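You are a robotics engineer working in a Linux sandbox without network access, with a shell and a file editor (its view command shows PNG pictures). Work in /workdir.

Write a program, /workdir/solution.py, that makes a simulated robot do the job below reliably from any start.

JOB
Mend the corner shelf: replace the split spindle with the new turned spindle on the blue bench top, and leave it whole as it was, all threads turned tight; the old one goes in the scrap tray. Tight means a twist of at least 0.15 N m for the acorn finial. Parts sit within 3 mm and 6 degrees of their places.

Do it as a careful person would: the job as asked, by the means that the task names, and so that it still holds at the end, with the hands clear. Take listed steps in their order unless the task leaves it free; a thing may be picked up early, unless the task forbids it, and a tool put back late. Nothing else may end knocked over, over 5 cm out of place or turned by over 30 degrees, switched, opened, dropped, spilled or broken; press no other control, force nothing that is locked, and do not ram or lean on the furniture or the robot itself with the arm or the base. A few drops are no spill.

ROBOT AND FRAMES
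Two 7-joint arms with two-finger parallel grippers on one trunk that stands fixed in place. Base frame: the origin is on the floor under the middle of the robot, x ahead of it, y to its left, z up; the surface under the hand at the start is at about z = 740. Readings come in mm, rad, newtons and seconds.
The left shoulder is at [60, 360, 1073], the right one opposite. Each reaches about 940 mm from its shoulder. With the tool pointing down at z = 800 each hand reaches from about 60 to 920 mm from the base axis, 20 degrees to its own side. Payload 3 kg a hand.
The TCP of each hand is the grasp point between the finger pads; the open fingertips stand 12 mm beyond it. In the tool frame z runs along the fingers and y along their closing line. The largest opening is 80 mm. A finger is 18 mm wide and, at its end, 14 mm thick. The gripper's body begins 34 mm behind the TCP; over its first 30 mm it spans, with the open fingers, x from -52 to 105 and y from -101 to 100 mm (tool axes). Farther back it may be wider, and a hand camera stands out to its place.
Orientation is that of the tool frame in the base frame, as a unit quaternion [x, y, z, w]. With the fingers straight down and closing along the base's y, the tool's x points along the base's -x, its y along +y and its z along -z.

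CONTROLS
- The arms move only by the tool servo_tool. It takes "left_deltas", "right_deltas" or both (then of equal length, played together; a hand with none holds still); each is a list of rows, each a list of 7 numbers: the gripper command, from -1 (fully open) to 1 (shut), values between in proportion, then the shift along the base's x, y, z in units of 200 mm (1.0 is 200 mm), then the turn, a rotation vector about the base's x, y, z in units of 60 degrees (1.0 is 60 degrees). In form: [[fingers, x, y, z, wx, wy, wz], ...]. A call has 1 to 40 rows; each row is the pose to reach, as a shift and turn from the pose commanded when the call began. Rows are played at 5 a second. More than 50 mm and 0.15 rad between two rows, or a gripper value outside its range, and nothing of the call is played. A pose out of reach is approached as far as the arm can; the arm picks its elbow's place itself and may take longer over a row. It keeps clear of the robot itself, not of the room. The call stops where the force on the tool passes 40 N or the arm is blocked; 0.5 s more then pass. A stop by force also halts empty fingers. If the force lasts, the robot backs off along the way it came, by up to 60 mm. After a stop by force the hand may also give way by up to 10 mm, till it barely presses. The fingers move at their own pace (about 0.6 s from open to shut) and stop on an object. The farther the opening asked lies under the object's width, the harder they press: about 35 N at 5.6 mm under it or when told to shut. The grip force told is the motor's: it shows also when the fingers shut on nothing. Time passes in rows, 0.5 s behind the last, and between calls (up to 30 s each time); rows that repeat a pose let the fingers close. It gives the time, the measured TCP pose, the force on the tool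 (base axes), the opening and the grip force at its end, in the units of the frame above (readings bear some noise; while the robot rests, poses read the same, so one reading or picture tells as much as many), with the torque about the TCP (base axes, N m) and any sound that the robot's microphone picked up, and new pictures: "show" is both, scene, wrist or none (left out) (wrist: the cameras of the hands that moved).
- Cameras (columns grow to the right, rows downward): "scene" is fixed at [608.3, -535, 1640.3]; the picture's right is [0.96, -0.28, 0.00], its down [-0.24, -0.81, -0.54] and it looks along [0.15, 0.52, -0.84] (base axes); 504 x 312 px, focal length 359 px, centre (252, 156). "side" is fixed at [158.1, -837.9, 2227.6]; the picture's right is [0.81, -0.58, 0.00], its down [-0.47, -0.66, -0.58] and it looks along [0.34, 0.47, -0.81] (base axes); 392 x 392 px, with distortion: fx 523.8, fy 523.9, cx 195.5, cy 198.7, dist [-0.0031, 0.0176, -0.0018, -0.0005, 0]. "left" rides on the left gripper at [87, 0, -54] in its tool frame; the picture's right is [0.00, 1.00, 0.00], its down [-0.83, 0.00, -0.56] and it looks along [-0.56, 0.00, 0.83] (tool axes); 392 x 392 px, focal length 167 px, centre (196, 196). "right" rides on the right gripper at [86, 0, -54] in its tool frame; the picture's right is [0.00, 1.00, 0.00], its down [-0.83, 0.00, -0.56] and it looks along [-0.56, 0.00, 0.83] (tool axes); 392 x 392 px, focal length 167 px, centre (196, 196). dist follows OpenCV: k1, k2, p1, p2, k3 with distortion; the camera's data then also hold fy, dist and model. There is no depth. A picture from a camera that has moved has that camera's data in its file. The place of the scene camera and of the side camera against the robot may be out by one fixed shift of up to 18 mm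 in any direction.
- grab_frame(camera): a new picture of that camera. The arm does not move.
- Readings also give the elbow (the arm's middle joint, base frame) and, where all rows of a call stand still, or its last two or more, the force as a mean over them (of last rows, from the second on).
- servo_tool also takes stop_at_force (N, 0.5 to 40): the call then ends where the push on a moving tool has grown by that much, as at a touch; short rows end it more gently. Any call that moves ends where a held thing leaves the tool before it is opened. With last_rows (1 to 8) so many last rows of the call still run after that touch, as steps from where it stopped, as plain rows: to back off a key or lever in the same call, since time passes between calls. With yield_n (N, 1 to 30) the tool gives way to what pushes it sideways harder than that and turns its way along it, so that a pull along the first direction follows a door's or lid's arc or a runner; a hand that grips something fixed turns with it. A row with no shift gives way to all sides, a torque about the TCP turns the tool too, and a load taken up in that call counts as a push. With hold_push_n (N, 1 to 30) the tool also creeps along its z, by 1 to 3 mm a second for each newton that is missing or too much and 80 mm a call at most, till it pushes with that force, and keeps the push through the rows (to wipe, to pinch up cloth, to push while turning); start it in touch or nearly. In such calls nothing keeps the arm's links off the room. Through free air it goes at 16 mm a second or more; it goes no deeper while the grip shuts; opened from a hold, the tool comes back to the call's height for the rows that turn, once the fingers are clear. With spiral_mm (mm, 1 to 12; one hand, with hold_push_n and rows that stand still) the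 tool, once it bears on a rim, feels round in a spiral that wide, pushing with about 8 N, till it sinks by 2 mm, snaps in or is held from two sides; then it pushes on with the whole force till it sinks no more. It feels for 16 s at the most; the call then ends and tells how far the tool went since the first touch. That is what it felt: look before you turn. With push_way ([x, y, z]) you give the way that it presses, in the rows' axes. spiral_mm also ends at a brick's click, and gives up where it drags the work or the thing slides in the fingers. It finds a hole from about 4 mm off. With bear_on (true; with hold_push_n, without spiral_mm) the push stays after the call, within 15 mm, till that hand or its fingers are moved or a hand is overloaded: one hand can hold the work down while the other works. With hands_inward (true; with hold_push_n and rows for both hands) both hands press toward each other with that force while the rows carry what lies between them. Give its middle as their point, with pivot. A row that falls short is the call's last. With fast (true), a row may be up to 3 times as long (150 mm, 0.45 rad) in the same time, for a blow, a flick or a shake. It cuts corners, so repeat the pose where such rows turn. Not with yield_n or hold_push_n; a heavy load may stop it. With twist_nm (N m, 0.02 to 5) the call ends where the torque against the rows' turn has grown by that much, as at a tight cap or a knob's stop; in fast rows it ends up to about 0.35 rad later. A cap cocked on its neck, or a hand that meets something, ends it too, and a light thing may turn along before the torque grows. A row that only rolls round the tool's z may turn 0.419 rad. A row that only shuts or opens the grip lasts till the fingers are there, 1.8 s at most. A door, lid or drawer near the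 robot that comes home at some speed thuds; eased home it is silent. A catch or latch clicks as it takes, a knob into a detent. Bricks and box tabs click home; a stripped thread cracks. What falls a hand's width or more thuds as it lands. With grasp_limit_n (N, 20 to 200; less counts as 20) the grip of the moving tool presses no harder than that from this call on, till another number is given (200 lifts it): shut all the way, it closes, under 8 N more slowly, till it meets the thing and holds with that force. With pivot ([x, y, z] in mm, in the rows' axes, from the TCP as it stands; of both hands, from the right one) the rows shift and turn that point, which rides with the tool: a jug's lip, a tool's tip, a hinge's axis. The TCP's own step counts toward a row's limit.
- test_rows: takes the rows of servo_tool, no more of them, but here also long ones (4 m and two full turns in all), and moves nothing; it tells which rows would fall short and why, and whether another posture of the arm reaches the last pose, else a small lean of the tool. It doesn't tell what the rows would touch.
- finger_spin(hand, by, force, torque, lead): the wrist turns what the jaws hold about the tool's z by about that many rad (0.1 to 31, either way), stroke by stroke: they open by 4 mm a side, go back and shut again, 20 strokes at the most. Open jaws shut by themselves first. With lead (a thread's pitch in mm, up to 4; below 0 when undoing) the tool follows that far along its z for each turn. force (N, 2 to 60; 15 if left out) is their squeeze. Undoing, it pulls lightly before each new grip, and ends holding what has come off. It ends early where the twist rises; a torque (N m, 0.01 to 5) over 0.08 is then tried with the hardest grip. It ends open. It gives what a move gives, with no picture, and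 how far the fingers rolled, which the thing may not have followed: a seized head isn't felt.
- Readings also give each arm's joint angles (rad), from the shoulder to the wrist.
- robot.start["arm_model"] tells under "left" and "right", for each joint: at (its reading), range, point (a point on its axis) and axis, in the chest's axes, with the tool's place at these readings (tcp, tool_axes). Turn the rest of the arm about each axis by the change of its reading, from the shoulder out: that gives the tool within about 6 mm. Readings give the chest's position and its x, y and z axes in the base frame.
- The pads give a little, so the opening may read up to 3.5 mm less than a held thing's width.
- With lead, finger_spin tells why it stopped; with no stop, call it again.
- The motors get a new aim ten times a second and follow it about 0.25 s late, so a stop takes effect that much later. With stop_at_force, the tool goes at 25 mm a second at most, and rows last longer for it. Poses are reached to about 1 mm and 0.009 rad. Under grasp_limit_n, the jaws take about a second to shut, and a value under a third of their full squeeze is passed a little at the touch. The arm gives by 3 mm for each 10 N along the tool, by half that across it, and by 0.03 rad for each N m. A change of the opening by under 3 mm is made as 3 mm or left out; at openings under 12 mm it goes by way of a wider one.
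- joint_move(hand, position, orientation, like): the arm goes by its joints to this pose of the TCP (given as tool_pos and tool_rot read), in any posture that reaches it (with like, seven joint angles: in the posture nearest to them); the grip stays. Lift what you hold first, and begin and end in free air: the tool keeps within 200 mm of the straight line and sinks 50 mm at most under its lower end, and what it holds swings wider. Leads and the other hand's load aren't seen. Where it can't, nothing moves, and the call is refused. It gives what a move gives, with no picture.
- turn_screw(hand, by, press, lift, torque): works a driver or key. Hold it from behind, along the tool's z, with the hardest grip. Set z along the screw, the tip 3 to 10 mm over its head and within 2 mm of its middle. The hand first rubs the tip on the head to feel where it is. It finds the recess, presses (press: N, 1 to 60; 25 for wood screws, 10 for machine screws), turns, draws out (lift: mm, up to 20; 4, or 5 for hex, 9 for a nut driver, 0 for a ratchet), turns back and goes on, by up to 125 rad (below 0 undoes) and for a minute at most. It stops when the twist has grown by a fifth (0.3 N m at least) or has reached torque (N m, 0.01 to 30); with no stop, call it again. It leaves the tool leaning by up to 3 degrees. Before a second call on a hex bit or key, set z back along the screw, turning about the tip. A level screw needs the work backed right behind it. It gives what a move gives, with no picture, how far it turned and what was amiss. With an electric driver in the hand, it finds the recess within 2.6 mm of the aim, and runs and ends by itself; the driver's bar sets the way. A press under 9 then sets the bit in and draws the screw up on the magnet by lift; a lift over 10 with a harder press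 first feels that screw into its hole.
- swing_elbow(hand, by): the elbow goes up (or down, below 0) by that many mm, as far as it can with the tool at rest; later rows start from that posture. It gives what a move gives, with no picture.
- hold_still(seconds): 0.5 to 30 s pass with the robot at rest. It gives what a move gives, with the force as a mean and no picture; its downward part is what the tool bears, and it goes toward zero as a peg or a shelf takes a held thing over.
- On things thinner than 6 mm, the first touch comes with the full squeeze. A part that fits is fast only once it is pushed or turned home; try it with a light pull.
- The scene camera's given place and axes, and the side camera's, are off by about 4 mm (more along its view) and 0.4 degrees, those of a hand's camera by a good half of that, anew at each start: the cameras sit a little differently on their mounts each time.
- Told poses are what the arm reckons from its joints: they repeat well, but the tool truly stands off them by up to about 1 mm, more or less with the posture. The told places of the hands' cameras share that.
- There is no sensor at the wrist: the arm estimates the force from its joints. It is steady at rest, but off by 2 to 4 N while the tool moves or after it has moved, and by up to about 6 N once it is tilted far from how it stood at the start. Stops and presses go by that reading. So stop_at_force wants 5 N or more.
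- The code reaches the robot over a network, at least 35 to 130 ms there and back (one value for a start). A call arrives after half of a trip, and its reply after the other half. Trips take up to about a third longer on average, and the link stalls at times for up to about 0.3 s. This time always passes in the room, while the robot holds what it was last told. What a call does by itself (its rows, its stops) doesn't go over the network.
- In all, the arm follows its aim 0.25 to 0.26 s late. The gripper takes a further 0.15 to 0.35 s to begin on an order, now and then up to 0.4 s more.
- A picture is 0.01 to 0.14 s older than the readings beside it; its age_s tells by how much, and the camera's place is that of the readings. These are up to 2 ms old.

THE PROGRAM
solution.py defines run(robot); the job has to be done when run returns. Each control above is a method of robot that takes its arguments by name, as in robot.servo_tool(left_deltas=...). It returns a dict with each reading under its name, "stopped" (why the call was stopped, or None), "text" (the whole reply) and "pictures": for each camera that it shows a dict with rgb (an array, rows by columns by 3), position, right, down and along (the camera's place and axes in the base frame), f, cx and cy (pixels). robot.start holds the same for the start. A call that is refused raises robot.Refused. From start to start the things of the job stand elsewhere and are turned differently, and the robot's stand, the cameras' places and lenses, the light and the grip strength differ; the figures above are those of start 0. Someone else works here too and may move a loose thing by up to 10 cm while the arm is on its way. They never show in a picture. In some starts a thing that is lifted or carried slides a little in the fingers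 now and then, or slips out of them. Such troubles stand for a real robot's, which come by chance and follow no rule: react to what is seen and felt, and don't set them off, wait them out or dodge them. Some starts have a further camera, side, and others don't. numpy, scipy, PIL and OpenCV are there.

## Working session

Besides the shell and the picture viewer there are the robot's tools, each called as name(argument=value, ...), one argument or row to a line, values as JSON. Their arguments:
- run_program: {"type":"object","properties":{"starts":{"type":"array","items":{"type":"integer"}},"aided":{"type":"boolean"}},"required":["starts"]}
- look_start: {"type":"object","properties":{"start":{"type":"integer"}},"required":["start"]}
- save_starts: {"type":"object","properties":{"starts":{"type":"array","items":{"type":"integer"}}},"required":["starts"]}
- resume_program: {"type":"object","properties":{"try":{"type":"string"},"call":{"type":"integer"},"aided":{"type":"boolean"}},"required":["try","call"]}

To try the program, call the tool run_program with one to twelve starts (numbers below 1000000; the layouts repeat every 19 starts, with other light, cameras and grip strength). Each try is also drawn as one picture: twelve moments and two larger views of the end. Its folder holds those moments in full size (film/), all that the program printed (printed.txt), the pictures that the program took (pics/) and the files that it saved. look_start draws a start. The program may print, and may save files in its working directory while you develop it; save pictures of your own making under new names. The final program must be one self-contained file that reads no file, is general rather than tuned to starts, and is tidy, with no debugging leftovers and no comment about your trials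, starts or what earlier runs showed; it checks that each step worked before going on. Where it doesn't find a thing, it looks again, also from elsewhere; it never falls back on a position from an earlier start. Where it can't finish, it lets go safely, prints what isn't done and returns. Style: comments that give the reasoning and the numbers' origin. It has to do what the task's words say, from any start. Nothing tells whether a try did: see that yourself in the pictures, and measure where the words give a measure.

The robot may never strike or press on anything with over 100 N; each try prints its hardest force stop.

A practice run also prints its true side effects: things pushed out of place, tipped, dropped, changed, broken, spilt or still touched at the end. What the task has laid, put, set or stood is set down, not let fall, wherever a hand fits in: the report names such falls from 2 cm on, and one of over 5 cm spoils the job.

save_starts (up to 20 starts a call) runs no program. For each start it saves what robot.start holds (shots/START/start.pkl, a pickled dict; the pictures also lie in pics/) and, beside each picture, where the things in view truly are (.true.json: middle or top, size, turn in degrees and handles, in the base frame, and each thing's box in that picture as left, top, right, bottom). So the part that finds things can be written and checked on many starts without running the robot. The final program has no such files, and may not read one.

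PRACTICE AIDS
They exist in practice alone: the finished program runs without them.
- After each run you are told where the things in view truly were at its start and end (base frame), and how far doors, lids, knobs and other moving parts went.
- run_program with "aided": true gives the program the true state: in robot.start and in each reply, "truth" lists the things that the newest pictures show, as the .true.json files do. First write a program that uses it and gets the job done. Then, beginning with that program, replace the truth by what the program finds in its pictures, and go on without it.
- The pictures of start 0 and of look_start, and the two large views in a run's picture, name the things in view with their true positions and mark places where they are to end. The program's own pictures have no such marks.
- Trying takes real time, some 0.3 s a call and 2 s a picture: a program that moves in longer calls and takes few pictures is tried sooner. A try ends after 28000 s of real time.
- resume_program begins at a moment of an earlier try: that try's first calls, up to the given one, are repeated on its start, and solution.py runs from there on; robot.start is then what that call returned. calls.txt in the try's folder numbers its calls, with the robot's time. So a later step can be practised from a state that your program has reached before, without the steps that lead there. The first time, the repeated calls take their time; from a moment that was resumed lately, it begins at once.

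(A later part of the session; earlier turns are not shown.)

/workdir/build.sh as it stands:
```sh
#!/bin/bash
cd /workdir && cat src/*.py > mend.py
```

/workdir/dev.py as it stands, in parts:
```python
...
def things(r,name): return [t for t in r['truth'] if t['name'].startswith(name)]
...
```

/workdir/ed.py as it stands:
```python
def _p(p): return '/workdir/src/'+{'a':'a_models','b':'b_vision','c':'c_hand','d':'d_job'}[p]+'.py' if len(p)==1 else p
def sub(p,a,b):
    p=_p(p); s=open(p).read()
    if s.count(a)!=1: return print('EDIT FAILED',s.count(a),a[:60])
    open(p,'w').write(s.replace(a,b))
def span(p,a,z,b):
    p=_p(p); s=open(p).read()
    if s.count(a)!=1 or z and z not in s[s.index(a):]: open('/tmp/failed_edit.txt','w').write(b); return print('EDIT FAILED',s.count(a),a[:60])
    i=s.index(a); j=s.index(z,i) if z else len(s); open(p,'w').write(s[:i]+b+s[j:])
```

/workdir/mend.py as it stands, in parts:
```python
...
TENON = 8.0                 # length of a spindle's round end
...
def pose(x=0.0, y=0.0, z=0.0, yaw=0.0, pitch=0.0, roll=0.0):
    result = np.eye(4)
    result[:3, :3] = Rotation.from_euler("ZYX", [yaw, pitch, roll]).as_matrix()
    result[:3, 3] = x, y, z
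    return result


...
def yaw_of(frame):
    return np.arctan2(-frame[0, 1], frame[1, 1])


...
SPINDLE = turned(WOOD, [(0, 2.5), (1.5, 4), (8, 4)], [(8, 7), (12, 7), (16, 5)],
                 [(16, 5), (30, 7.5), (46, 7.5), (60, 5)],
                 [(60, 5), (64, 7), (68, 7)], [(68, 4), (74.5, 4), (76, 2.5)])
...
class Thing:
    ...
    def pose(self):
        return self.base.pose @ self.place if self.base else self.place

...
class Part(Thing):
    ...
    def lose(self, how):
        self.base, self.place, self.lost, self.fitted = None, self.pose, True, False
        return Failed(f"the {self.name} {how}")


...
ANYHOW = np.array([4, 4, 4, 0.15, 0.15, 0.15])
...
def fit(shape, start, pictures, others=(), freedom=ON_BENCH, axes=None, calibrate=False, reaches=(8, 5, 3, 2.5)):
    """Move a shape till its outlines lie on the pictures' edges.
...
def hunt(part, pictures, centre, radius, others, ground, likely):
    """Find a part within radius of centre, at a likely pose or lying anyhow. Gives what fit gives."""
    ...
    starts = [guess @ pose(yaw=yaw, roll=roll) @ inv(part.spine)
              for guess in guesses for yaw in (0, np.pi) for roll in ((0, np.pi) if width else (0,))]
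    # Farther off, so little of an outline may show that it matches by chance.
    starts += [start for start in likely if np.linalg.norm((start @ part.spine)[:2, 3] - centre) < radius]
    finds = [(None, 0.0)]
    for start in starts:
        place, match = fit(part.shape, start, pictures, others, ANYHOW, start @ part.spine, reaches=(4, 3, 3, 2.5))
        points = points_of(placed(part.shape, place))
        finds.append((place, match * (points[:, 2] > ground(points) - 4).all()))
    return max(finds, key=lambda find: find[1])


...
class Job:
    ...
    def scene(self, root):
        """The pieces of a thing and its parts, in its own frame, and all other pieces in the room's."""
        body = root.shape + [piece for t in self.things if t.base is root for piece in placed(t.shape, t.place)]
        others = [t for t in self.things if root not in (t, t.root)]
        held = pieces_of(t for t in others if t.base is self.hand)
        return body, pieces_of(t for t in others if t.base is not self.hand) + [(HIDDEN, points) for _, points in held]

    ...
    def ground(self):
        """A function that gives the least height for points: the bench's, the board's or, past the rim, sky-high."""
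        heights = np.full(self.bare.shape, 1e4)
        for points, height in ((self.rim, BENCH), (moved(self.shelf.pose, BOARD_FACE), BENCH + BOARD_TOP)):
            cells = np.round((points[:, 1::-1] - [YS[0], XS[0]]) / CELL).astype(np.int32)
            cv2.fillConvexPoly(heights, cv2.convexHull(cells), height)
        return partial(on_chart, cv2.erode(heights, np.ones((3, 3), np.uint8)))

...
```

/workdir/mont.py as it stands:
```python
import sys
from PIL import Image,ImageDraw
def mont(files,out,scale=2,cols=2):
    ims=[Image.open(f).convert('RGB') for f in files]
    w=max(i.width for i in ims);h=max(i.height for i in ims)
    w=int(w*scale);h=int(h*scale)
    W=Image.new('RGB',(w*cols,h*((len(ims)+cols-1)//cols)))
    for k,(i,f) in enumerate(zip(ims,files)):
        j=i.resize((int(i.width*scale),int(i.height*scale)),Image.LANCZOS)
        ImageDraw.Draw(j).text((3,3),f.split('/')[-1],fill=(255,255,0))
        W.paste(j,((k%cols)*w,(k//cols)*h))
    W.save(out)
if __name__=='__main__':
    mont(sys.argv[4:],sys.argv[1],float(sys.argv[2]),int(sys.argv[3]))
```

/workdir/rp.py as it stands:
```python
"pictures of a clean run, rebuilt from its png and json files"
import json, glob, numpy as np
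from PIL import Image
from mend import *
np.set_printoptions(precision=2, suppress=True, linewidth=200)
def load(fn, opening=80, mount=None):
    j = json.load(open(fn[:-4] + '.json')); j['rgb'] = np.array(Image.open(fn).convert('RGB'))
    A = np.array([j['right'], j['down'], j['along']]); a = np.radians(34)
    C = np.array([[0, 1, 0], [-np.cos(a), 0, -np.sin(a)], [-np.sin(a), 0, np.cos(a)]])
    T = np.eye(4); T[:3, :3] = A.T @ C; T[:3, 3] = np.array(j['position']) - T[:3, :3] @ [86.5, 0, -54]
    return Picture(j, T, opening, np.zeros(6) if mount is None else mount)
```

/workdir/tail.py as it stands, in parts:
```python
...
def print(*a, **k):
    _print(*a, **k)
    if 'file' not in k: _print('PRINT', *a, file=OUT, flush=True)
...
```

run_program(
  starts=[416,409,413],
  aided=true,
)

```text
start 416: the program ran to its end; ended at 1020 s after 482 calls; force stops 0; side effects: none; picture: runs/057_start416/film.png
truly, at the start (base frame, mm): galleried corner shelf middle [443.0, -137.0, 793.0], turned 87.0 degrees; turned spindle middle [541.0, -195.0, 790.0], turned 87.0 degrees; turned spindle middle [615.0, -360.0, 789.0], turned -90.0 degrees; turned spindle middle [546.0, -96.0, 790.0], turned 87.0 degrees; turned spindle middle [489.0, -241.0, 790.0], turned 87.0 degrees; turned spindle middle [440.0, -239.0, 790.0], turned 87.0 degrees; turned spindle middle [391.0, -236.0, 790.0], turned 87.0 degrees; lower gallery rail middle [544.0, -143.0, 829.0], turned 87.0 degrees; upper gallery rail middle [438.0, -239.0, 829.0], turned 177.0 degrees; acorn finial middle [539.0, -244.0, 857.0], turned 87.0 degrees; acorn finial middle [549.0, -47.0, 857.0], turned 87.0 degrees; acorn finial middle [342.0, -234.0, 857.0], turned 87.0 degrees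; split spindle middle [544.0, -145.0, 790.0], turned 87.0 degrees; scrap tray top [648.0, 118.0, 744.0], turned 83.0 degrees; scrap tray middle [648.0, 118.0, 757.0], turned 83.0 degrees; shelf leaflet middle [863.0, -171.0, 873.0], turned -93.0 degrees
truly, at the end (base frame, mm): galleried corner shelf middle [441.0, -135.0, 793.0], turned 85.0 degrees; turned spindle middle [537.0, -196.0, 790.0], turned 86.0 degrees; turned spindle middle [542.0, -147.0, 790.0], turned -72.0 degrees; turned spindle middle [546.0, -97.0, 790.0], turned 86.0 degrees; turned spindle middle [484.0, -240.0, 790.0], turned 85.0 degrees; turned spindle middle [435.0, -236.0, 790.0], turned 85.0 degrees; turned spindle middle [386.0, -231.0, 790.0], turned 85.0 degrees; lower gallery rail middle [542.0, -144.0, 829.0], turned 85.0 degrees; upper gallery rail middle [433.0, -236.0, 829.0], turned 175.0 degrees; acorn finial middle [533.0, -245.0, 857.0], turned -165.0 degrees; acorn finial middle [551.0, -49.0, 857.0], turned 68.0 degrees; acorn finial middle [337.0, -227.0, 857.0], turned -120.0 degrees; split spindle middle [644.0, 124.0, 752.0], turned 60.0 degrees; scrap tray top [647.0, 119.0, 744.0], turned 83.0 degrees
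0.32/+6/1 0.42/+5/1 0.29/+0/1 0.21/+7/0 0.40/+6/0 0.32/+2/1 0.20/+8/0 0.36/+3/0 0.10/-1/2 The shelf is mended.

start 409: the program ran to its end; ended at 1001 s after 461 calls; force stops 0; side effects: none; picture: runs/057_start409/film.png
truly, at the start (base frame, mm): galleried corner shelf middle [506.0, -25.0, 793.0], turned -147.0 degrees; turned spindle middle [494.0, 88.0, 790.0], turned -147.0 degrees; turned spindle middle [665.0, -310.0, 789.0], turned -90.0 degrees; turned spindle middle [412.0, 34.0, 790.0], turned -147.0 degrees; turned spindle middle [563.0, 74.0, 790.0], turned -147.0 degrees; turned spindle middle [590.0, 33.0, 790.0], turned -147.0 degrees; turned spindle middle [617.0, -8.0, 790.0], turned -147.0 degrees; lower gallery rail middle [452.0, 60.0, 829.0], turned -147.0 degrees; upper gallery rail middle [591.0, 31.0, 829.0], turned -57.0 degrees; acorn finial middle [536.0, 115.0, 857.0], turned -147.0 degrees; acorn finial middle [371.0, 7.0, 857.0], turned -147.0 degrees; acorn finial middle [643.0, -49.0, 857.0], turned -147.0 degrees; split spindle middle [453.0, 61.0, 790.0], turned -147.0 degrees; scrap tray top [809.0, 50.0, 744.0], turned 36.0 degrees; scrap tray middle [809.0, 50.0, 757.0], turned 36.0 degrees
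truly, at the end (base frame, mm): galleried corner shelf middle [507.0, -24.0, 793.0], turned -147.0 degrees; turned spindle middle [495.0, 88.0, 790.0], turned -147.0 degrees; turned spindle middle [454.0, 62.0, 790.0], turned -41.0 degrees; turned spindle middle [413.0, 34.0, 790.0], turned -147.0 degrees; turned spindle middle [563.0, 74.0, 790.0], turned -148.0 degrees; turned spindle middle [590.0, 33.0, 790.0], turned -148.0 degrees; turned spindle middle [617.0, -8.0, 790.0], turned -148.0 degrees; lower gallery rail middle [453.0, 60.0, 829.0], turned -147.0 degrees; upper gallery rail middle [591.0, 32.0, 829.0], turned -57.0 degrees; acorn finial middle [536.0, 116.0, 857.0], turned 176.0 degrees; acorn finial middle [372.0, 8.0, 857.0], turned 178.0 degrees; acorn finial middle [644.0, -49.0, 857.0], turned 2.0 degrees; split spindle middle [796.0, 44.0, 752.0], turned -61.0 degrees; scrap tray top [811.0, 51.0, 744.0], turned 36.0 degrees
0.23/+7/3 0.38/+8/1 0.35/+5/1 0.28/+7/1 0.52/+6/0 0.22/+1/1 0.27/+6/1 0.38/+4/0 0.31/+1/1 The shelf is mended.

start 413: the program ran to its end; ended at 1026 s after 483 calls; force stops 0; side effects: none; picture: runs/057_start413/film.png
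truly, at the start (base frame, mm): galleried corner shelf middle [639.0, 49.0, 793.0], turned 134.0 degrees; turned spindle middle [748.0, 82.0, 790.0], turned 134.0 degrees; turned spindle middle [615.0, -260.0, 789.0], turned -90.0 degrees; turned spindle middle [679.0, 153.0, 790.0], turned 134.0 degrees; turned spindle middle [747.0, 13.0, 790.0], turned 134.0 degrees; turned spindle middle [712.0, -22.0, 790.0], turned 134.0 degrees; turned spindle middle [676.0, -56.0, 790.0], turned 134.0 degrees; lower gallery rail middle [712.0, 119.0, 829.0], turned 134.0 degrees; upper gallery rail middle [710.0, -23.0, 829.0], turned -136.0 degrees; acorn finial middle [782.0, 47.0, 857.0], turned 134.0 degrees; acorn finial middle [645.0, 188.0, 857.0], turned 134.0 degrees; acorn finial middle [641.0, -90.0, 857.0], turned 134.0 degrees; split spindle middle [714.0, 118.0, 790.0], turned 134.0 degrees; scrap tray top [615.0, 330.0, 744.0], turned -90.0 degrees; scrap tray middle [615.0, 330.0, 757.0], turned -90.0 degrees; shelf leaflet middle [942.0, 31.0, 873.0], turned -94.0 degrees
truly, at the end (base frame, mm): galleried corner shelf middle [636.0, 48.0, 793.0], turned 133.0 degrees; turned spindle middle [745.0, 79.0, 790.0], turned 133.0 degrees; turned spindle middle [711.0, 115.0, 790.0], turned -99.0 degrees; turned spindle middle [678.0, 151.0, 790.0], turned 133.0 degrees; turned spindle middle [743.0, 10.0, 790.0], turned 133.0 degrees; turned spindle middle [707.0, -24.0, 790.0], turned 133.0 degrees; turned spindle middle [671.0, -58.0, 790.0], turned 133.0 degrees; lower gallery rail middle [710.0, 117.0, 829.0], turned 133.0 degrees; upper gallery rail middle [705.0, -26.0, 829.0], turned -137.0 degrees; acorn finial middle [779.0, 43.0, 857.0], turned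 -97.0 degrees; acorn finial middle [644.0, 187.0, 857.0], turned 111.0 degrees; acorn finial middle [635.0, -92.0, 857.0], turned 54.0 degrees; split spindle middle [611.0, 318.0, 752.0], turned -21.0 degrees; scrap tray top [615.0, 331.0, 744.0], turned -90.0 degrees
0.31/+8/0 0.26/+6/1 0.41/+1/0 0.24/+8/0 0.16/+0/1 0.26/+3/1 0.35/+5/1 0.32/+7/0 0.31/+1/2 The shelf is mended.
```

```bash
cd /workdir && ./build.sh && cp mend.py solution.py && cp mend.py final_v4.py && cp -r src src_v6 && python -c "import solution" && md5sum solution.py && grep -nE "truth|open\(|pickle|TODO" solution.py
```

```text
e5e1e4988953618f90cce353f13f5a56  solution.py
```

run_program(
  starts=[500,501,502,503,504,505,506,507,508,509],
)

```text
start 500: the program ran to its end; ended at 959 s after 447 calls; force stops 0; side effects: none; picture: runs/058_start500/film.png
truly, at the start (base frame, mm): galleried corner shelf middle [632.0, -158.0, 793.0], turned -176.0 degrees; turned spindle middle [676.0, -54.0, 790.0], turned -176.0 degrees; turned spindle middle [615.0, -310.0, 789.0], turned -90.0 degrees; turned spindle middle [578.0, -61.0, 790.0], turned -176.0 degrees; turned spindle middle [729.0, -100.0, 790.0], turned -176.0 degrees; turned spindle middle [732.0, -149.0, 790.0], turned -176.0 degrees; turned spindle middle [736.0, -198.0, 790.0], turned -176.0 degrees; lower gallery rail middle [625.0, -57.0, 829.0], turned -176.0 degrees; upper gallery rail middle [732.0, -151.0, 829.0], turned -86.0 degrees; acorn finial middle [725.0, -50.0, 857.0], turned -176.0 degrees; acorn finial middle [529.0, -64.0, 857.0], turned -176.0 degrees; acorn finial middle [739.0, -247.0, 857.0], turned -176.0 degrees; split spindle middle [627.0, -57.0, 790.0], turned -176.0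 degrees; scrap tray top [630.0, 94.0, 744.0], turned -151.0 degrees; scrap tray middle [630.0, 94.0, 757.0], turned -151.0 degrees
truly, at the end (base frame, mm): galleried corner shelf middle [626.0, -161.0, 793.0], turned -177.0 degrees; turned spindle middle [673.0, -57.0, 790.0], turned -177.0 degrees; turned spindle middle [624.0, -60.0, 790.0], turned -63.0 degrees; turned spindle middle [574.0, -62.0, 790.0], turned -176.0 degrees; turned spindle middle [724.0, -104.0, 790.0], turned -180.0 degrees; turned spindle middle [726.0, -153.0, 790.0], turned 180.0 degrees; turned spindle middle [729.0, -202.0, 790.0], turned -178.0 degrees; lower gallery rail middle [622.0, -60.0, 829.0], turned -177.0 degrees; upper gallery rail middle [727.0, -155.0, 829.0], turned -87.0 degrees; acorn finial middle [722.0, -54.0, 857.0], turned -75.0 degrees; acorn finial middle [525.0, -64.0, 857.0], turned 152.0 degrees; acorn finial middle [732.0, -251.0, 857.0], turned -150.0 degrees; split spindle middle [626.0, 101.0, 752.0], turned -140.0 degrees; scrap tray top [630.0, 94.0, 744.0], turned -151.0 degrees
The shelf is mended.

start 501: the program ran to its end; ended at 926 s after 440 calls; force stops 0; side effects: none; picture: runs/058_start501/film.png
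truly, at the start (base frame, mm): galleried corner shelf middle [471.0, 4.0, 793.0], turned 104.0 degrees; turned spindle middle [582.0, -21.0, 790.0], turned 104.0 degrees; turned spindle middle [615.0, -260.0, 789.0], turned -90.0 degrees; turned spindle middle [558.0, 74.0, 790.0], turned 104.0 degrees; turned spindle middle [546.0, -81.0, 790.0], turned 104.0 degrees; turned spindle middle [499.0, -93.0, 790.0], turned 104.0 degrees; turned spindle middle [451.0, -106.0, 790.0], turned 104.0 degrees; lower gallery rail middle [569.0, 28.0, 829.0], turned 104.0 degrees; upper gallery rail middle [497.0, -94.0, 829.0], turned -166.0 degrees; acorn finial middle [594.0, -69.0, 857.0], turned 104.0 degrees; acorn finial middle [546.0, 122.0, 857.0], turned 104.0 degrees; acorn finial middle [403.0, -118.0, 857.0], turned 104.0 degrees; split spindle middle [570.0, 26.0, 790.0], turned 104.0 degrees; scrap tray top [761.0, 138.0, 744.0], turned -93.0 degrees; scrap tray middle [761.0, 138.0, 757.0], turned -93.0 degrees; shelf leaflet middle [966.0, 22.0, 873.0], turned -91.0 degrees
truly, at the end (base frame, mm): galleried corner shelf middle [469.0, 2.0, 793.0], turned 102.0 degrees; turned spindle middle [578.0, -27.0, 790.0], turned 104.0 degrees; turned spindle middle [568.0, 21.0, 790.0], turned -112.0 degrees; turned spindle middle [557.0, 69.0, 790.0], turned 103.0 degrees; turned spindle middle [541.0, -86.0, 790.0], turned 102.0 degrees; turned spindle middle [493.0, -96.0, 790.0], turned 102.0 degrees; turned spindle middle [444.0, -107.0, 790.0], turned 101.0 degrees; lower gallery rail middle [567.0, 23.0, 829.0], turned 102.0 degrees; upper gallery rail middle [490.0, -97.0, 829.0], turned -168.0 degrees; acorn finial middle [589.0, -76.0, 857.0], turned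 -126.0 degrees; acorn finial middle [547.0, 117.0, 857.0], turned -135.0 degrees; acorn finial middle [396.0, -117.0, 857.0], turned -147.0 degrees; split spindle middle [756.0, 136.0, 752.0], turned 111.0 degrees; scrap tray top [762.0, 138.0, 744.0], turned -94.0 degrees
The shelf is mended.

start 502: the program ran to its end; ended at 966 s after 442 calls; force stops 0; side effects: none; picture: runs/058_start502/film.png
truly, at the start (base frame, mm): galleried corner shelf middle [499.0, -57.0, 793.0], turned 142.0 degrees; turned spindle middle [602.0, -10.0, 790.0], turned 142.0 degrees; turned spindle middle [615.0, -310.0, 789.0], turned -90.0 degrees; turned spindle middle [525.0, 51.0, 790.0], turned 142.0 degrees; turned spindle middle [610.0, -79.0, 790.0], turned 142.0 degrees; turned spindle middle [580.0, -118.0, 790.0], turned 142.0 degrees; turned spindle middle [549.0, -156.0, 790.0], turned 142.0 degrees; lower gallery rail middle [562.0, 22.0, 829.0], turned 142.0 degrees; upper gallery rail middle [579.0, -119.0, 829.0], turned -128.0 degrees; acorn finial middle [641.0, -40.0, 857.0], turned 142.0 degrees; acorn finial middle [486.0, 82.0, 857.0], turned 142.0 degrees; acorn finial middle [519.0, -195.0, 857.0], turned 142.0 degrees; split spindle middle [563.0, 21.0, 790.0], turned 142.0 degrees; scrap tray top [615.0, 280.0, 744.0], turned -90.0 degrees; scrap tray middle [615.0, 280.0, 757.0], turned -90.0 degrees
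truly, at the end (base frame, mm): galleried corner shelf middle [495.0, -65.0, 793.0], turned 141.0 degrees; turned spindle middle [598.0, -19.0, 790.0], turned 142.0 degrees; turned spindle middle [560.0, 12.0, 790.0], turned -62.0 degrees; turned spindle middle [522.0, 43.0, 790.0], turned 142.0 degrees; turned spindle middle [606.0, -88.0, 790.0], turned 141.0 degrees; turned spindle middle [576.0, -126.0, 790.0], turned 141.0 degrees; turned spindle middle [545.0, -165.0, 790.0], turned 142.0 degrees; lower gallery rail middle [558.0, 14.0, 829.0], turned 141.0 degrees; upper gallery rail middle [574.0, -128.0, 829.0], turned -129.0 degrees; acorn finial middle [637.0, -49.0, 857.0], turned 115.0 degrees; acorn finial middle [483.0, 74.0, 857.0], turned -71.0 degrees; acorn finial middle [515.0, -203.0, 857.0], turned 142.0 degrees; split spindle middle [614.0, 265.0, 751.0], turned 111.0 degrees; scrap tray top [616.0, 281.0, 744.0], turned -90.0 degrees
The shelf is mended.

start 503: the program ran to its end; ended at 963 s after 457 calls; force stops 0; side effects: none; picture: runs/058_start503/film.png
truly, at the start (base frame, mm): galleried corner shelf middle [564.0, -148.0, 793.0], turned 112.0 degrees; turned spindle middle [677.0, -157.0, 790.0], turned 112.0 degrees; turned spindle middle [615.0, -360.0, 789.0], turned -90.0 degrees; turned spindle middle [640.0, -66.0, 790.0], turned 112.0 degrees; turned spindle middle [651.0, -221.0, 790.0], turned 112.0 degrees; turned spindle middle [605.0, -240.0, 790.0], turned 112.0 degrees; turned spindle middle [560.0, -259.0, 790.0], turned 112.0 degrees; lower gallery rail middle [658.0, -109.0, 829.0], turned 112.0 degrees; upper gallery rail middle [603.0, -241.0, 829.0], turned -158.0 degrees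; acorn finial middle [696.0, -202.0, 857.0], turned 112.0 degrees; acorn finial middle [621.0, -20.0, 857.0], turned 112.0 degrees; acorn finial middle [514.0, -278.0, 857.0], turned 112.0 degrees; split spindle middle [659.0, -111.0, 790.0], turned 112.0 degrees; scrap tray top [615.0, 230.0, 744.0], turned -90.0 degrees; scrap tray middle [615.0, 230.0, 757.0], turned -90.0 degrees; shelf leaflet middle [883.0, -99.0, 873.0], turned -104.0 degrees
truly, at the end (base frame, mm): galleried corner shelf middle [562.0, -143.0, 793.0], turned 110.0 degrees; turned spindle middle [675.0, -156.0, 790.0], turned 111.0 degrees; turned spindle middle [657.0, -110.0, 790.0], turned -70.0 degrees; turned spindle middle [640.0, -64.0, 790.0], turned 111.0 degrees; turned spindle middle [645.0, -220.0, 790.0], turned 110.0 degrees; turned spindle middle [599.0, -237.0, 790.0], turned 110.0 degrees; turned spindle middle [553.0, -254.0, 790.0], turned 109.0 degrees; lower gallery rail middle [657.0, -108.0, 829.0], turned 110.0 degrees; upper gallery rail middle [597.0, -237.0, 829.0], turned -160.0 degrees; acorn finial middle [692.0, -203.0, 857.0], turned 154.0 degrees; acorn finial middle [623.0, -18.0, 857.0], turned 96.0 degrees; acorn finial middle [507.0, -271.0, 857.0], turned 55.0 degrees; split spindle middle [611.0, 236.0, 752.0], turned 80.0 degrees; scrap tray top [616.0, 231.0, 744.0], turned -90.0 degrees
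The shelf is mended.

start 504: the program ran to its end; ended at 1071 s after 499 calls; force stops 0; side effects: none; picture: runs/058_start504/film.png
truly, at the start (base frame, mm): galleried corner shelf middle [506.0, -24.0, 793.0], turned -147.0 degrees; turned spindle middle [494.0, 89.0, 790.0], turned -147.0 degrees; turned spindle middle [665.0, -310.0, 789.0], turned -90.0 degrees; turned spindle middle [412.0, 35.0, 790.0], turned -147.0 degrees; turned spindle middle [563.0, 74.0, 790.0], turned -147.0 degrees; turned spindle middle [590.0, 33.0, 790.0], turned -147.0 degrees; turned spindle middle [617.0, -8.0, 790.0], turned -147.0 degrees; lower gallery rail middle [451.0, 61.0, 829.0], turned -147.0 degrees; upper gallery rail middle [591.0, 31.0, 829.0], turned -57.0 degrees; acorn finial middle [536.0, 116.0, 857.0], turned -147.0 degrees; acorn finial middle [371.0, 8.0, 857.0], turned -147.0 degrees; acorn finial middle [643.0, -49.0, 857.0], turned -147.0 degrees; split spindle middle [453.0, 62.0, 790.0], turned -147.0 degrees; scrap tray top [809.0, 50.0, 744.0], turned 36.0 degrees
truly, at the end (base frame, mm): galleried corner shelf middle [506.0, -25.0, 793.0], turned -148.0 degrees; turned spindle middle [496.0, 88.0, 790.0], turned -147.0 degrees; turned spindle middle [455.0, 62.0, 790.0], turned -54.0 degrees; turned spindle middle [413.0, 36.0, 790.0], turned -147.0 degrees; turned spindle middle [564.0, 73.0, 790.0], turned -149.0 degrees; turned spindle middle [590.0, 31.0, 790.0], turned -150.0 degrees; turned spindle middle [616.0, -11.0, 790.0], turned -149.0 degrees; lower gallery rail middle [453.0, 61.0, 829.0], turned -148.0 degrees; upper gallery rail middle [591.0, 29.0, 829.0], turned -58.0 degrees; acorn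 finial middle [538.0, 115.0, 857.0], turned -24.0 degrees; acorn finial middle [371.0, 10.0, 857.0], turned 174.0 degrees; acorn finial middle [643.0, -53.0, 857.0], turned 14.0 degrees; split spindle middle [796.0, 43.0, 752.0], turned -60.0 degrees; scrap tray top [809.0, 50.0, 744.0], turned 36.0 degrees
Trying to fit the upper rail: the upper rail doesn't go home
The shelf is mended.

start 505: the program ran to its end; ended at 953 s after 446 calls; force stops 0; side effects: none; picture: runs/058_start505/film.png
truly, at the start (base frame, mm): galleried corner shelf middle [571.0, -192.0, 793.0], turned 125.0 degrees; turned spindle middle [683.0, -177.0, 790.0], turned 125.0 degrees; turned spindle middle [615.0, -410.0, 789.0], turned -90.0 degrees; turned spindle middle [627.0, -96.0, 790.0], turned 125.0 degrees; turned spindle middle [671.0, -245.0, 790.0], turned 125.0 degrees; turned spindle middle [631.0, -273.0, 790.0], turned 125.0 degrees; turned spindle middle [591.0, -302.0, 790.0], turned 125.0 degrees; lower gallery rail middle [654.0, -135.0, 829.0], turned 125.0 degrees; upper gallery rail middle [629.0, -275.0, 829.0], turned -145.0 degrees; acorn finial middle [712.0, -217.0, 857.0], turned 125.0 degrees; acorn finial middle [599.0, -56.0, 857.0], turned 125.0 degrees; acorn finial middle [550.0, -330.0, 857.0], turned 125.0 degrees; split spindle middle [655.0, -136.0, 790.0], turned 125.0 degrees; scrap tray top [615.0, 180.0, 744.0], turned -90.0 degrees; scrap tray middle [615.0, 180.0, 757.0], turned -90.0 degrees
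truly, at the end (base frame, mm): galleried corner shelf middle [564.0, -195.0, 793.0], turned 125.0 degrees; turned spindle middle [677.0, -180.0, 790.0], turned 125.0 degrees; turned spindle middle [649.0, -140.0, 790.0], turned -70.0 degrees; turned spindle middle [621.0, -99.0, 790.0], turned 125.0 degrees; turned spindle middle [664.0, -249.0, 790.0], turned 124.0 degrees; turned spindle middle [623.0, -277.0, 790.0], turned 124.0 degrees; turned spindle middle [583.0, -305.0, 790.0], turned 124.0 degrees; lower gallery rail middle [648.0, -138.0, 829.0], turned 125.0 degrees; upper gallery rail middle [622.0, -278.0, 829.0], turned -146.0 degrees; acorn finial middle [705.0, -221.0, 857.0], turned 84.0 degrees; acorn finial middle [593.0, -59.0, 857.0], turned 144.0 degrees; acorn finial middle [543.0, -333.0, 857.0], turned 139.0 degrees; split spindle middle [609.0, 183.0, 752.0], turned 80.0 degrees; scrap tray top [616.0, 179.0, 744.0], turned -90.0 degrees
The shelf is mended.

start 506: the program ran to its end; ended at 941 s after 440 calls; force stops 0; side effects: none; picture: runs/058_start506/film.png
truly, at the start (base frame, mm): galleried corner shelf middle [494.0, -142.0, 793.0], turned 127.0 degrees; turned spindle middle [606.0, -122.0, 790.0], turned 127.0 degrees; turned spindle middle [615.0, -360.0, 789.0], turned -90.0 degrees; turned spindle middle [546.0, -43.0, 790.0], turned 127.0 degrees; turned spindle middle [596.0, -191.0, 790.0], turned 127.0 degrees; turned spindle middle [557.0, -220.0, 790.0], turned 127.0 degrees; turned spindle middle [518.0, -250.0, 790.0], turned 127.0 degrees; lower gallery rail middle [575.0, -81.0, 829.0], turned 127.0 degrees; upper gallery rail middle [555.0, -222.0, 829.0], turned -143.0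 degrees; acorn finial middle [635.0, -161.0, 857.0], turned 127.0 degrees; acorn finial middle [516.0, -4.0, 857.0], turned 127.0 degrees; acorn finial middle [478.0, -280.0, 857.0], turned 127.0 degrees; split spindle middle [576.0, -82.0, 790.0], turned 127.0 degrees; scrap tray top [615.0, 230.0, 744.0], turned -90.0 degrees; scrap tray middle [615.0, 230.0, 757.0], turned -90.0 degrees
truly, at the end (base frame, mm): galleried corner shelf middle [491.0, -139.0, 793.0], turned 126.0 degrees; turned spindle middle [603.0, -120.0, 790.0], turned 127.0 degrees; turned spindle middle [573.0, -81.0, 790.0], turned -66.0 degrees; turned spindle middle [544.0, -41.0, 790.0], turned 127.0 degrees; turned spindle middle [593.0, -189.0, 790.0], turned 126.0 degrees; turned spindle middle [553.0, -219.0, 790.0], turned 126.0 degrees; turned spindle middle [514.0, -248.0, 790.0], turned 126.0 degrees; lower gallery rail middle [572.0, -79.0, 829.0], turned 127.0 degrees; upper gallery rail middle [551.0, -220.0, 829.0], turned -144.0 degrees; acorn finial middle [632.0, -160.0, 857.0], turned 103.0 degrees; acorn finial middle [515.0, -2.0, 857.0], turned 96.0 degrees; acorn finial middle [474.0, -277.0, 857.0], turned -165.0 degrees; split spindle middle [608.0, 232.0, 752.0], turned 90.0 degrees; scrap tray top [617.0, 231.0, 744.0], turned -90.0 degrees
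The shelf is mended.

start 507: the program ran to its end; ended at 929 s after 422 calls; force stops 1, the hardest at 40 N; side effects: none; picture: runs/058_start507/film.png
truly, at the start (base frame, mm): galleried corner shelf middle [510.0, -259.0, 793.0], turned 158.0 degrees; turned spindle middle [596.0, -185.0, 790.0], turned 158.0 degrees; turned spindle middle [615.0, -460.0, 789.0], turned -90.0 degrees; turned spindle middle [505.0, -148.0, 790.0], turned 158.0 degrees; turned spindle middle [623.0, -250.0, 790.0], turned 158.0 degrees; turned spindle middle [604.0, -295.0, 790.0], turned 158.0 degrees; turned spindle middle [586.0, -341.0, 790.0], turned 158.0 degrees; lower gallery rail middle [549.0, -166.0, 829.0], turned 158.0 degrees; upper gallery rail middle [604.0, -297.0, 829.0], turned -112.0 degrees; acorn finial middle [642.0, -204.0, 857.0], turned 158.0 degrees; acorn finial middle [460.0, -129.0, 857.0], turned 158.0 degrees; acorn finial middle [567.0, -386.0, 857.0], turned 158.0 degrees; split spindle middle [551.0, -166.0, 790.0], turned 158.0 degrees; scrap tray top [615.0, 130.0, 744.0], turned -90.0 degrees; scrap tray middle [615.0, 130.0, 757.0], turned -90.0 degrees; shelf leaflet middle [873.0, -259.0, 873.0], turned -91.0 degrees
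truly, at the end (base frame, mm): galleried corner shelf middle [509.0, -260.0, 793.0], turned 158.0 degrees; turned spindle middle [594.0, -185.0, 790.0], turned 158.0 degrees; turned spindle middle [548.0, -167.0, 790.0], turned -90.0 degrees; turned spindle middle [503.0, -148.0, 790.0], turned 159.0 degrees; turned spindle middle [622.0, -249.0, 790.0], turned 158.0 degrees; turned spindle middle [604.0, -295.0, 790.0], turned 158.0 degrees; turned spindle middle [585.0, -341.0, 790.0], turned 158.0 degrees; lower gallery rail middle [396.0, -543.0, 749.0], turned 120.0 degrees; upper gallery rail middle [475.0, 54.0, 749.0], turned -90.0 degrees; acorn finial middle [449.0, -474.0, 759.0], turned 44.0 degrees; acorn finial middle [575.0, -25.0, 759.0], turned 73.0 degrees; acorn finial middle [651.0, -50.0, 759.0], turned 92.0 degrees; split spindle middle [609.0, 129.0, 752.0], turned 110.0 degrees; scrap tray top [616.0, 130.0, 744.0], turned -90.0 degrees
Trying to take off the upper rail: something is in the way of the upper rail
Trying to fit the new spindle: the right hand was stopped on its way to [ 549. -167.  825.]
Trying to fit the new spindle: the new spindle slipped out of the fingers
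Trying to fit the new spindle: the new spindle can't be found
Trying to fit the new spindle: the right hand can't get to [ 491.  231. 1070.]
Trying to fit the new spindle: the right hand can't get to [ 491.  231. 1070.]
Trying to fit the new spindle: the right hand can't get to [ 491.  231. 1070.]
Not done: fit the new spindle; fit the lower rail; fit the upper rail; fit the first finial; fit the corner finial; fit the third finial

start 508: the program ran to its end; ended at 1062 s after 474 calls; force stops 0; side effects: none; picture: runs/058_start508/film.png
truly, at the start (base frame, mm): galleried corner shelf middle [639.0, 49.0, 793.0], turned 134.0 degrees; turned spindle middle [748.0, 82.0, 790.0], turned 134.0 degrees; turned spindle middle [615.0, -260.0, 789.0], turned -90.0 degrees; turned spindle middle [679.0, 153.0, 790.0], turned 134.0 degrees; turned spindle middle [747.0, 12.0, 790.0], turned 134.0 degrees; turned spindle middle [712.0, -22.0, 790.0], turned 134.0 degrees; turned spindle middle [676.0, -56.0, 790.0], turned 134.0 degrees; lower gallery rail middle [712.0, 119.0, 829.0], turned 134.0 degrees; upper gallery rail middle [710.0, -23.0, 829.0], turned -136.0 degrees; acorn finial middle [782.0, 47.0, 857.0], turned 134.0 degrees; acorn finial middle [645.0, 188.0, 857.0], turned 134.0 degrees; acorn finial middle [641.0, -90.0, 857.0], turned 134.0 degrees; split spindle middle [714.0, 117.0, 790.0], turned 134.0 degrees; scrap tray top [615.0, 330.0, 744.0], turned -90.0 degrees; shelf leaflet middle [942.0, 31.0, 873.0], turned -94.0 degrees; scrap tray middle [615.0, 330.0, 757.0], turned -90.0 degrees
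truly, at the end (base frame, mm): galleried corner shelf middle [633.0, 44.0, 793.0], turned 134.0 degrees; turned spindle middle [742.0, 77.0, 790.0], turned 134.0 degrees; turned spindle middle [708.0, 112.0, 790.0], turned -97.0 degrees; turned spindle middle [674.0, 148.0, 790.0], turned 135.0 degrees; turned spindle middle [740.0, 7.0, 790.0], turned 134.0 degrees; turned spindle middle [705.0, -27.0, 790.0], turned 133.0 degrees; turned spindle middle [670.0, -61.0, 790.0], turned 134.0 degrees; lower gallery rail middle [706.0, 114.0, 829.0], turned 134.0 degrees; upper gallery rail middle [704.0, -28.0, 829.0], turned -136.0 degrees; acorn finial middle [776.0, 41.0, 857.0], turned -127.0 degrees; acorn finial middle [640.0, 183.0, 857.0], turned -100.0 degrees; acorn finial middle [634.0, -95.0, 857.0], turned 55.0 degrees; split spindle middle [621.0, 312.0, 751.0], turned 159.0 degrees; scrap tray top [616.0, 331.0, 744.0], turned -90.0 degrees
The shelf is mended.

start 509: the program ran to its end; ended at 1090 s after 504 calls; force stops 0; side effects: none; picture: runs/058_start509/film.png
truly, at the start (base frame, mm): galleried corner shelf middle [709.0, -65.0, 793.0], turned 69.0 degrees; turned spindle middle [784.0, -150.0, 790.0], turned 69.0 degrees; turned spindle middle [665.0, -310.0, 789.0], turned -90.0 degrees; turned spindle middle [820.0, -59.0, 790.0], turned 69.0 degrees; turned spindle middle [721.0, -178.0, 790.0], turned 69.0 degrees; turned spindle middle [675.0, -160.0, 790.0], turned 69.0 degrees; turned spindle middle [629.0, -142.0, 790.0], turned 69.0 degrees; lower gallery rail middle [803.0, -103.0, 829.0], turned 69.0 degrees; upper gallery rail middle [673.0, -159.0, 829.0], turned 159.0 degrees; acorn finial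 middle [766.0, -196.0, 857.0], turned 69.0 degrees; acorn finial middle [838.0, -13.0, 857.0], turned 69.0 degrees; acorn finial middle [583.0, -124.0, 857.0], turned 69.0 degrees; split spindle middle [802.0, -104.0, 790.0], turned 69.0 degrees; scrap tray top [665.0, 280.0, 744.0], turned -90.0 degrees; scrap tray middle [665.0, 280.0, 757.0], turned -90.0 degrees
truly, at the end (base frame, mm): galleried corner shelf middle [709.0, -63.0, 793.0], turned 67.0 degrees; turned spindle middle [782.0, -149.0, 790.0], turned 67.0 degrees; turned spindle middle [801.0, -104.0, 790.0], turned -121.0 degrees; turned spindle middle [820.0, -59.0, 790.0], turned 68.0 degrees; turned spindle middle [718.0, -176.0, 790.0], turned 67.0 degrees; turned spindle middle [672.0, -157.0, 790.0], turned 67.0 degrees; turned spindle middle [627.0, -138.0, 790.0], turned 67.0 degrees; lower gallery rail middle [802.0, -102.0, 829.0], turned 67.0 degrees; upper gallery rail middle [671.0, -156.0, 829.0], turned 157.0 degrees; acorn finial middle [763.0, -195.0, 857.0], turned 110.0 degrees; acorn finial middle [839.0, -13.0, 857.0], turned 44.0 degrees; acorn finial middle [581.0, -119.0, 857.0], turned -135.0 degrees; split spindle middle [660.0, 278.0, 752.0], turned 120.0 degrees; scrap tray top [665.0, 280.0, 744.0], turned -90.0 degrees
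The shelf is mended.
```

```bash
cd /workdir && python - <<'E'
from rp import *
for f in sorted(glob.glob('runs/058_start507/pics/*_right.png'))[17:48]:
    p=load(f); print(f[-13:-10],p.tool[:3,3].round(),round(np.degrees(yaw_of(p.tool))),end=' | ')
E
echo; grep grab runs/058_start507/calls.txt | sed -n 17,47p | awk '{printf "%s ",$1}'
```

```text
102 [ 640. -204.  877.] -144 | 110 [ 450. -474.  921.] 150 | 118 [ 458. -132.  906.] -79 | 137 [ 457. -131.  877.] -144 | 142 [574. -25. 892.] -180 | 153 [ 604. -299.  885.] 69 | 162 [ 603. -299.  848.] 69 | 167 [475.  52. 888.] 90 | 172 [476.  51. 887.] 90 | 179 [ 554. -168.  884.] 159 | 187 [ 555. -168.  849.] 158 | 195 [ 400. -549.  888.] 120 | 201 [ 549. -165.  870.] -180 | 203 [ 549. -167.  857.] -180 | 212 [ 549. -166.  821.] 180 | 217 [608. 123. 916.] -160 | 219 [600. 124. 872.] -160 | 225 [599. 125. 872.] -160 | 227 [ 616. -463.  870.] 150 | 229 [ 615. -459.  856.] 150 | 237 [ 615. -460.  820.] 150 | 245 [ 548. -167.  928.] 179 | 251 [ 574. -157.  889.] -159 | 253 [ 559. -188.  891.] 111 | 255 [ 529. -174.  891.] 22 | 257 [ 541. -144.  890.] -68 | 260 [ 506.  -51. 1071.] -68 | 262 [ 436. -211. 1070.] 22 | 264 [ 596. -281. 1070.] 111 | 266 [ 665. -121. 1071.] -158 | 268 [ 736. -106. 1070.] -160 | 
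77 84 91 106 110 120 128 133 138 144 152 159 165 167 175 180 182 187 189 191 199 206 212 214 216 218 220 222 224 226 228 
```

```bash
cd /workdir && P=runs/058_start507/pics; python mont.py pics/m1.png 1.3 3 $P/162_right.png $P/167_right.png $P/172_right.png $P/237_right.png $P/245_right.png $P/251_right.png; sed -n 199,212p runs/058_start507/calls.txt | tr '\n' ';'
```

```text
199 433.5 s grab_frame;200 434.9 s servo_tool;201 436.6 s servo_tool;202 438.1 s servo_tool;203 441.3 s servo_tool;204 442.8 s servo_tool;205 444.6 s servo_tool;206 444.6 s grab_frame;207 446.7 s servo_tool;208 448.3 s servo_tool;209 449.5 s servo_tool;210 450.9 s servo_tool;211 452.2 s servo_tool;212 452.3 s grab_frame;
```

View /workdir/pics/m1.png

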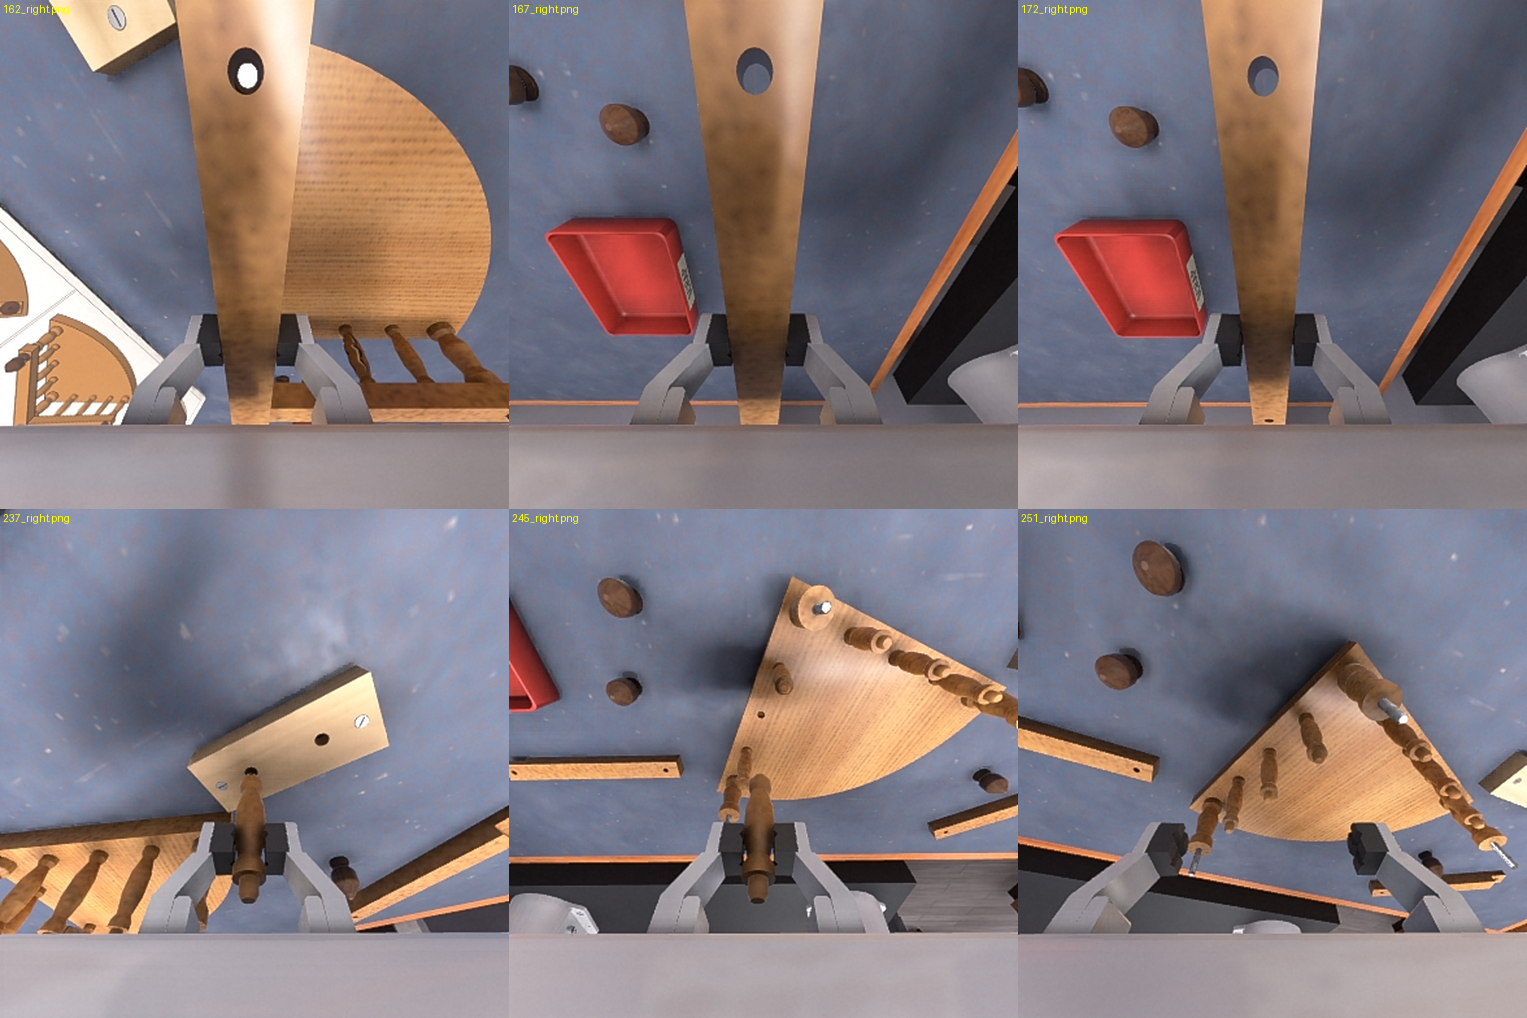

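```bash
cd /workdir && cat > t33.py <<'E'
from rp import *
P='runs/058_start507/pics/'
class R: start={}
j=Job(R); j.shelf.place=pose(640,-204,740,np.radians(158)); j.block.place=pose(615,-460,740,-np.pi/2); j.tray.place=pose(615,130,740,-np.pi/2)
j.rim=np.array([(x,y,755.) for x in (260,1050) for y in (-800,500)])
old=j.spindles.pop(1); j.new.seat=old.seat
for t in j.finials+j.rails+[old]: j.things.remove(t)
j.new.lose('x')
mount=np.zeros(6)
ps=[load(P+f'{n:03d}_right.png',80,mount) for n in (251,253,255,257)]
body,others=j.scene(j.shelf)
W,m=fit(body,j.shelf.pose,ps,others,calibrate=True); j.shelf.place=W; print(m)
berth=W@j.new.seat
print('direct fit',fit(SPINDLE,berth,ps,j.scene(j.new)[1],ANYHOW,berth@j.new.spine,reaches=(4,3,3,2.5))[1])
place,m=hunt(j.new,ps,berth[:2,3],150,j.scene(j.new)[1],j.ground(),[berth])
print('hunt',m,None if place is None else (inv(berth)@place)[:3,2:].T)
E
python t33.py; python - <<'E'
from ed import *
sub('b','''        finds.append((place, match * (points[:, 2] > ground(points) - 4).all()))
''','''        sunk = TENON * (isinstance(part, Spindle) and place[2, 2] > 0.99)       # it may stand in a socket
        finds.append((place, match * (points[:, 2] > ground(points) - 4 - sunk).all()))
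''')
E
./build.sh; python t33.py; python - <<'E'
from rp import *
for f in sorted(glob.glob('runs/058_start507/pics/*_right.png'))[-14:]:
    p=load(f); print(f[-13:-10],p.tool[:3,3].round(),round(np.degrees(yaw_of(p.tool))),end=' | ')
E
```

```text
0.9479810840305566
direct fit 0.8798076923076923
hunt 0.2322053675612602 [[  0.38  -0.92   0.02]
 [102.02 -66.88  13.35]]
0.9479810840305566
direct fit 0.8798076923076923
hunt 0.8887530562347188 [[ 0.    0.    1.  ]
 [ 0.32  0.14 -0.35]]
434 [ 559. -188.  891.] 112 | 436 [ 574. -157.  891.] -159 | 439 [ 665. -121. 1070.] -159 | 441 [ 596. -281. 1071.] 112 | 443 [ 436. -211. 1070.] 22 | 445 [ 506.  -52. 1070.] -68 | 447 [ 577.  -35. 1071.] -70 | 449 [ 505. -192. 1071.] 20 | 451 [ 663. -265. 1070.] 111 | 453 [ 735. -106. 1071.] -160 | 455 [ 707. -352.  891.] -179 | 457 [ 714. -376.  890.] 91 | 459 [ 709. -353.  891.] 1 | 462 [ 712. -328.  890.] -90 | 
```

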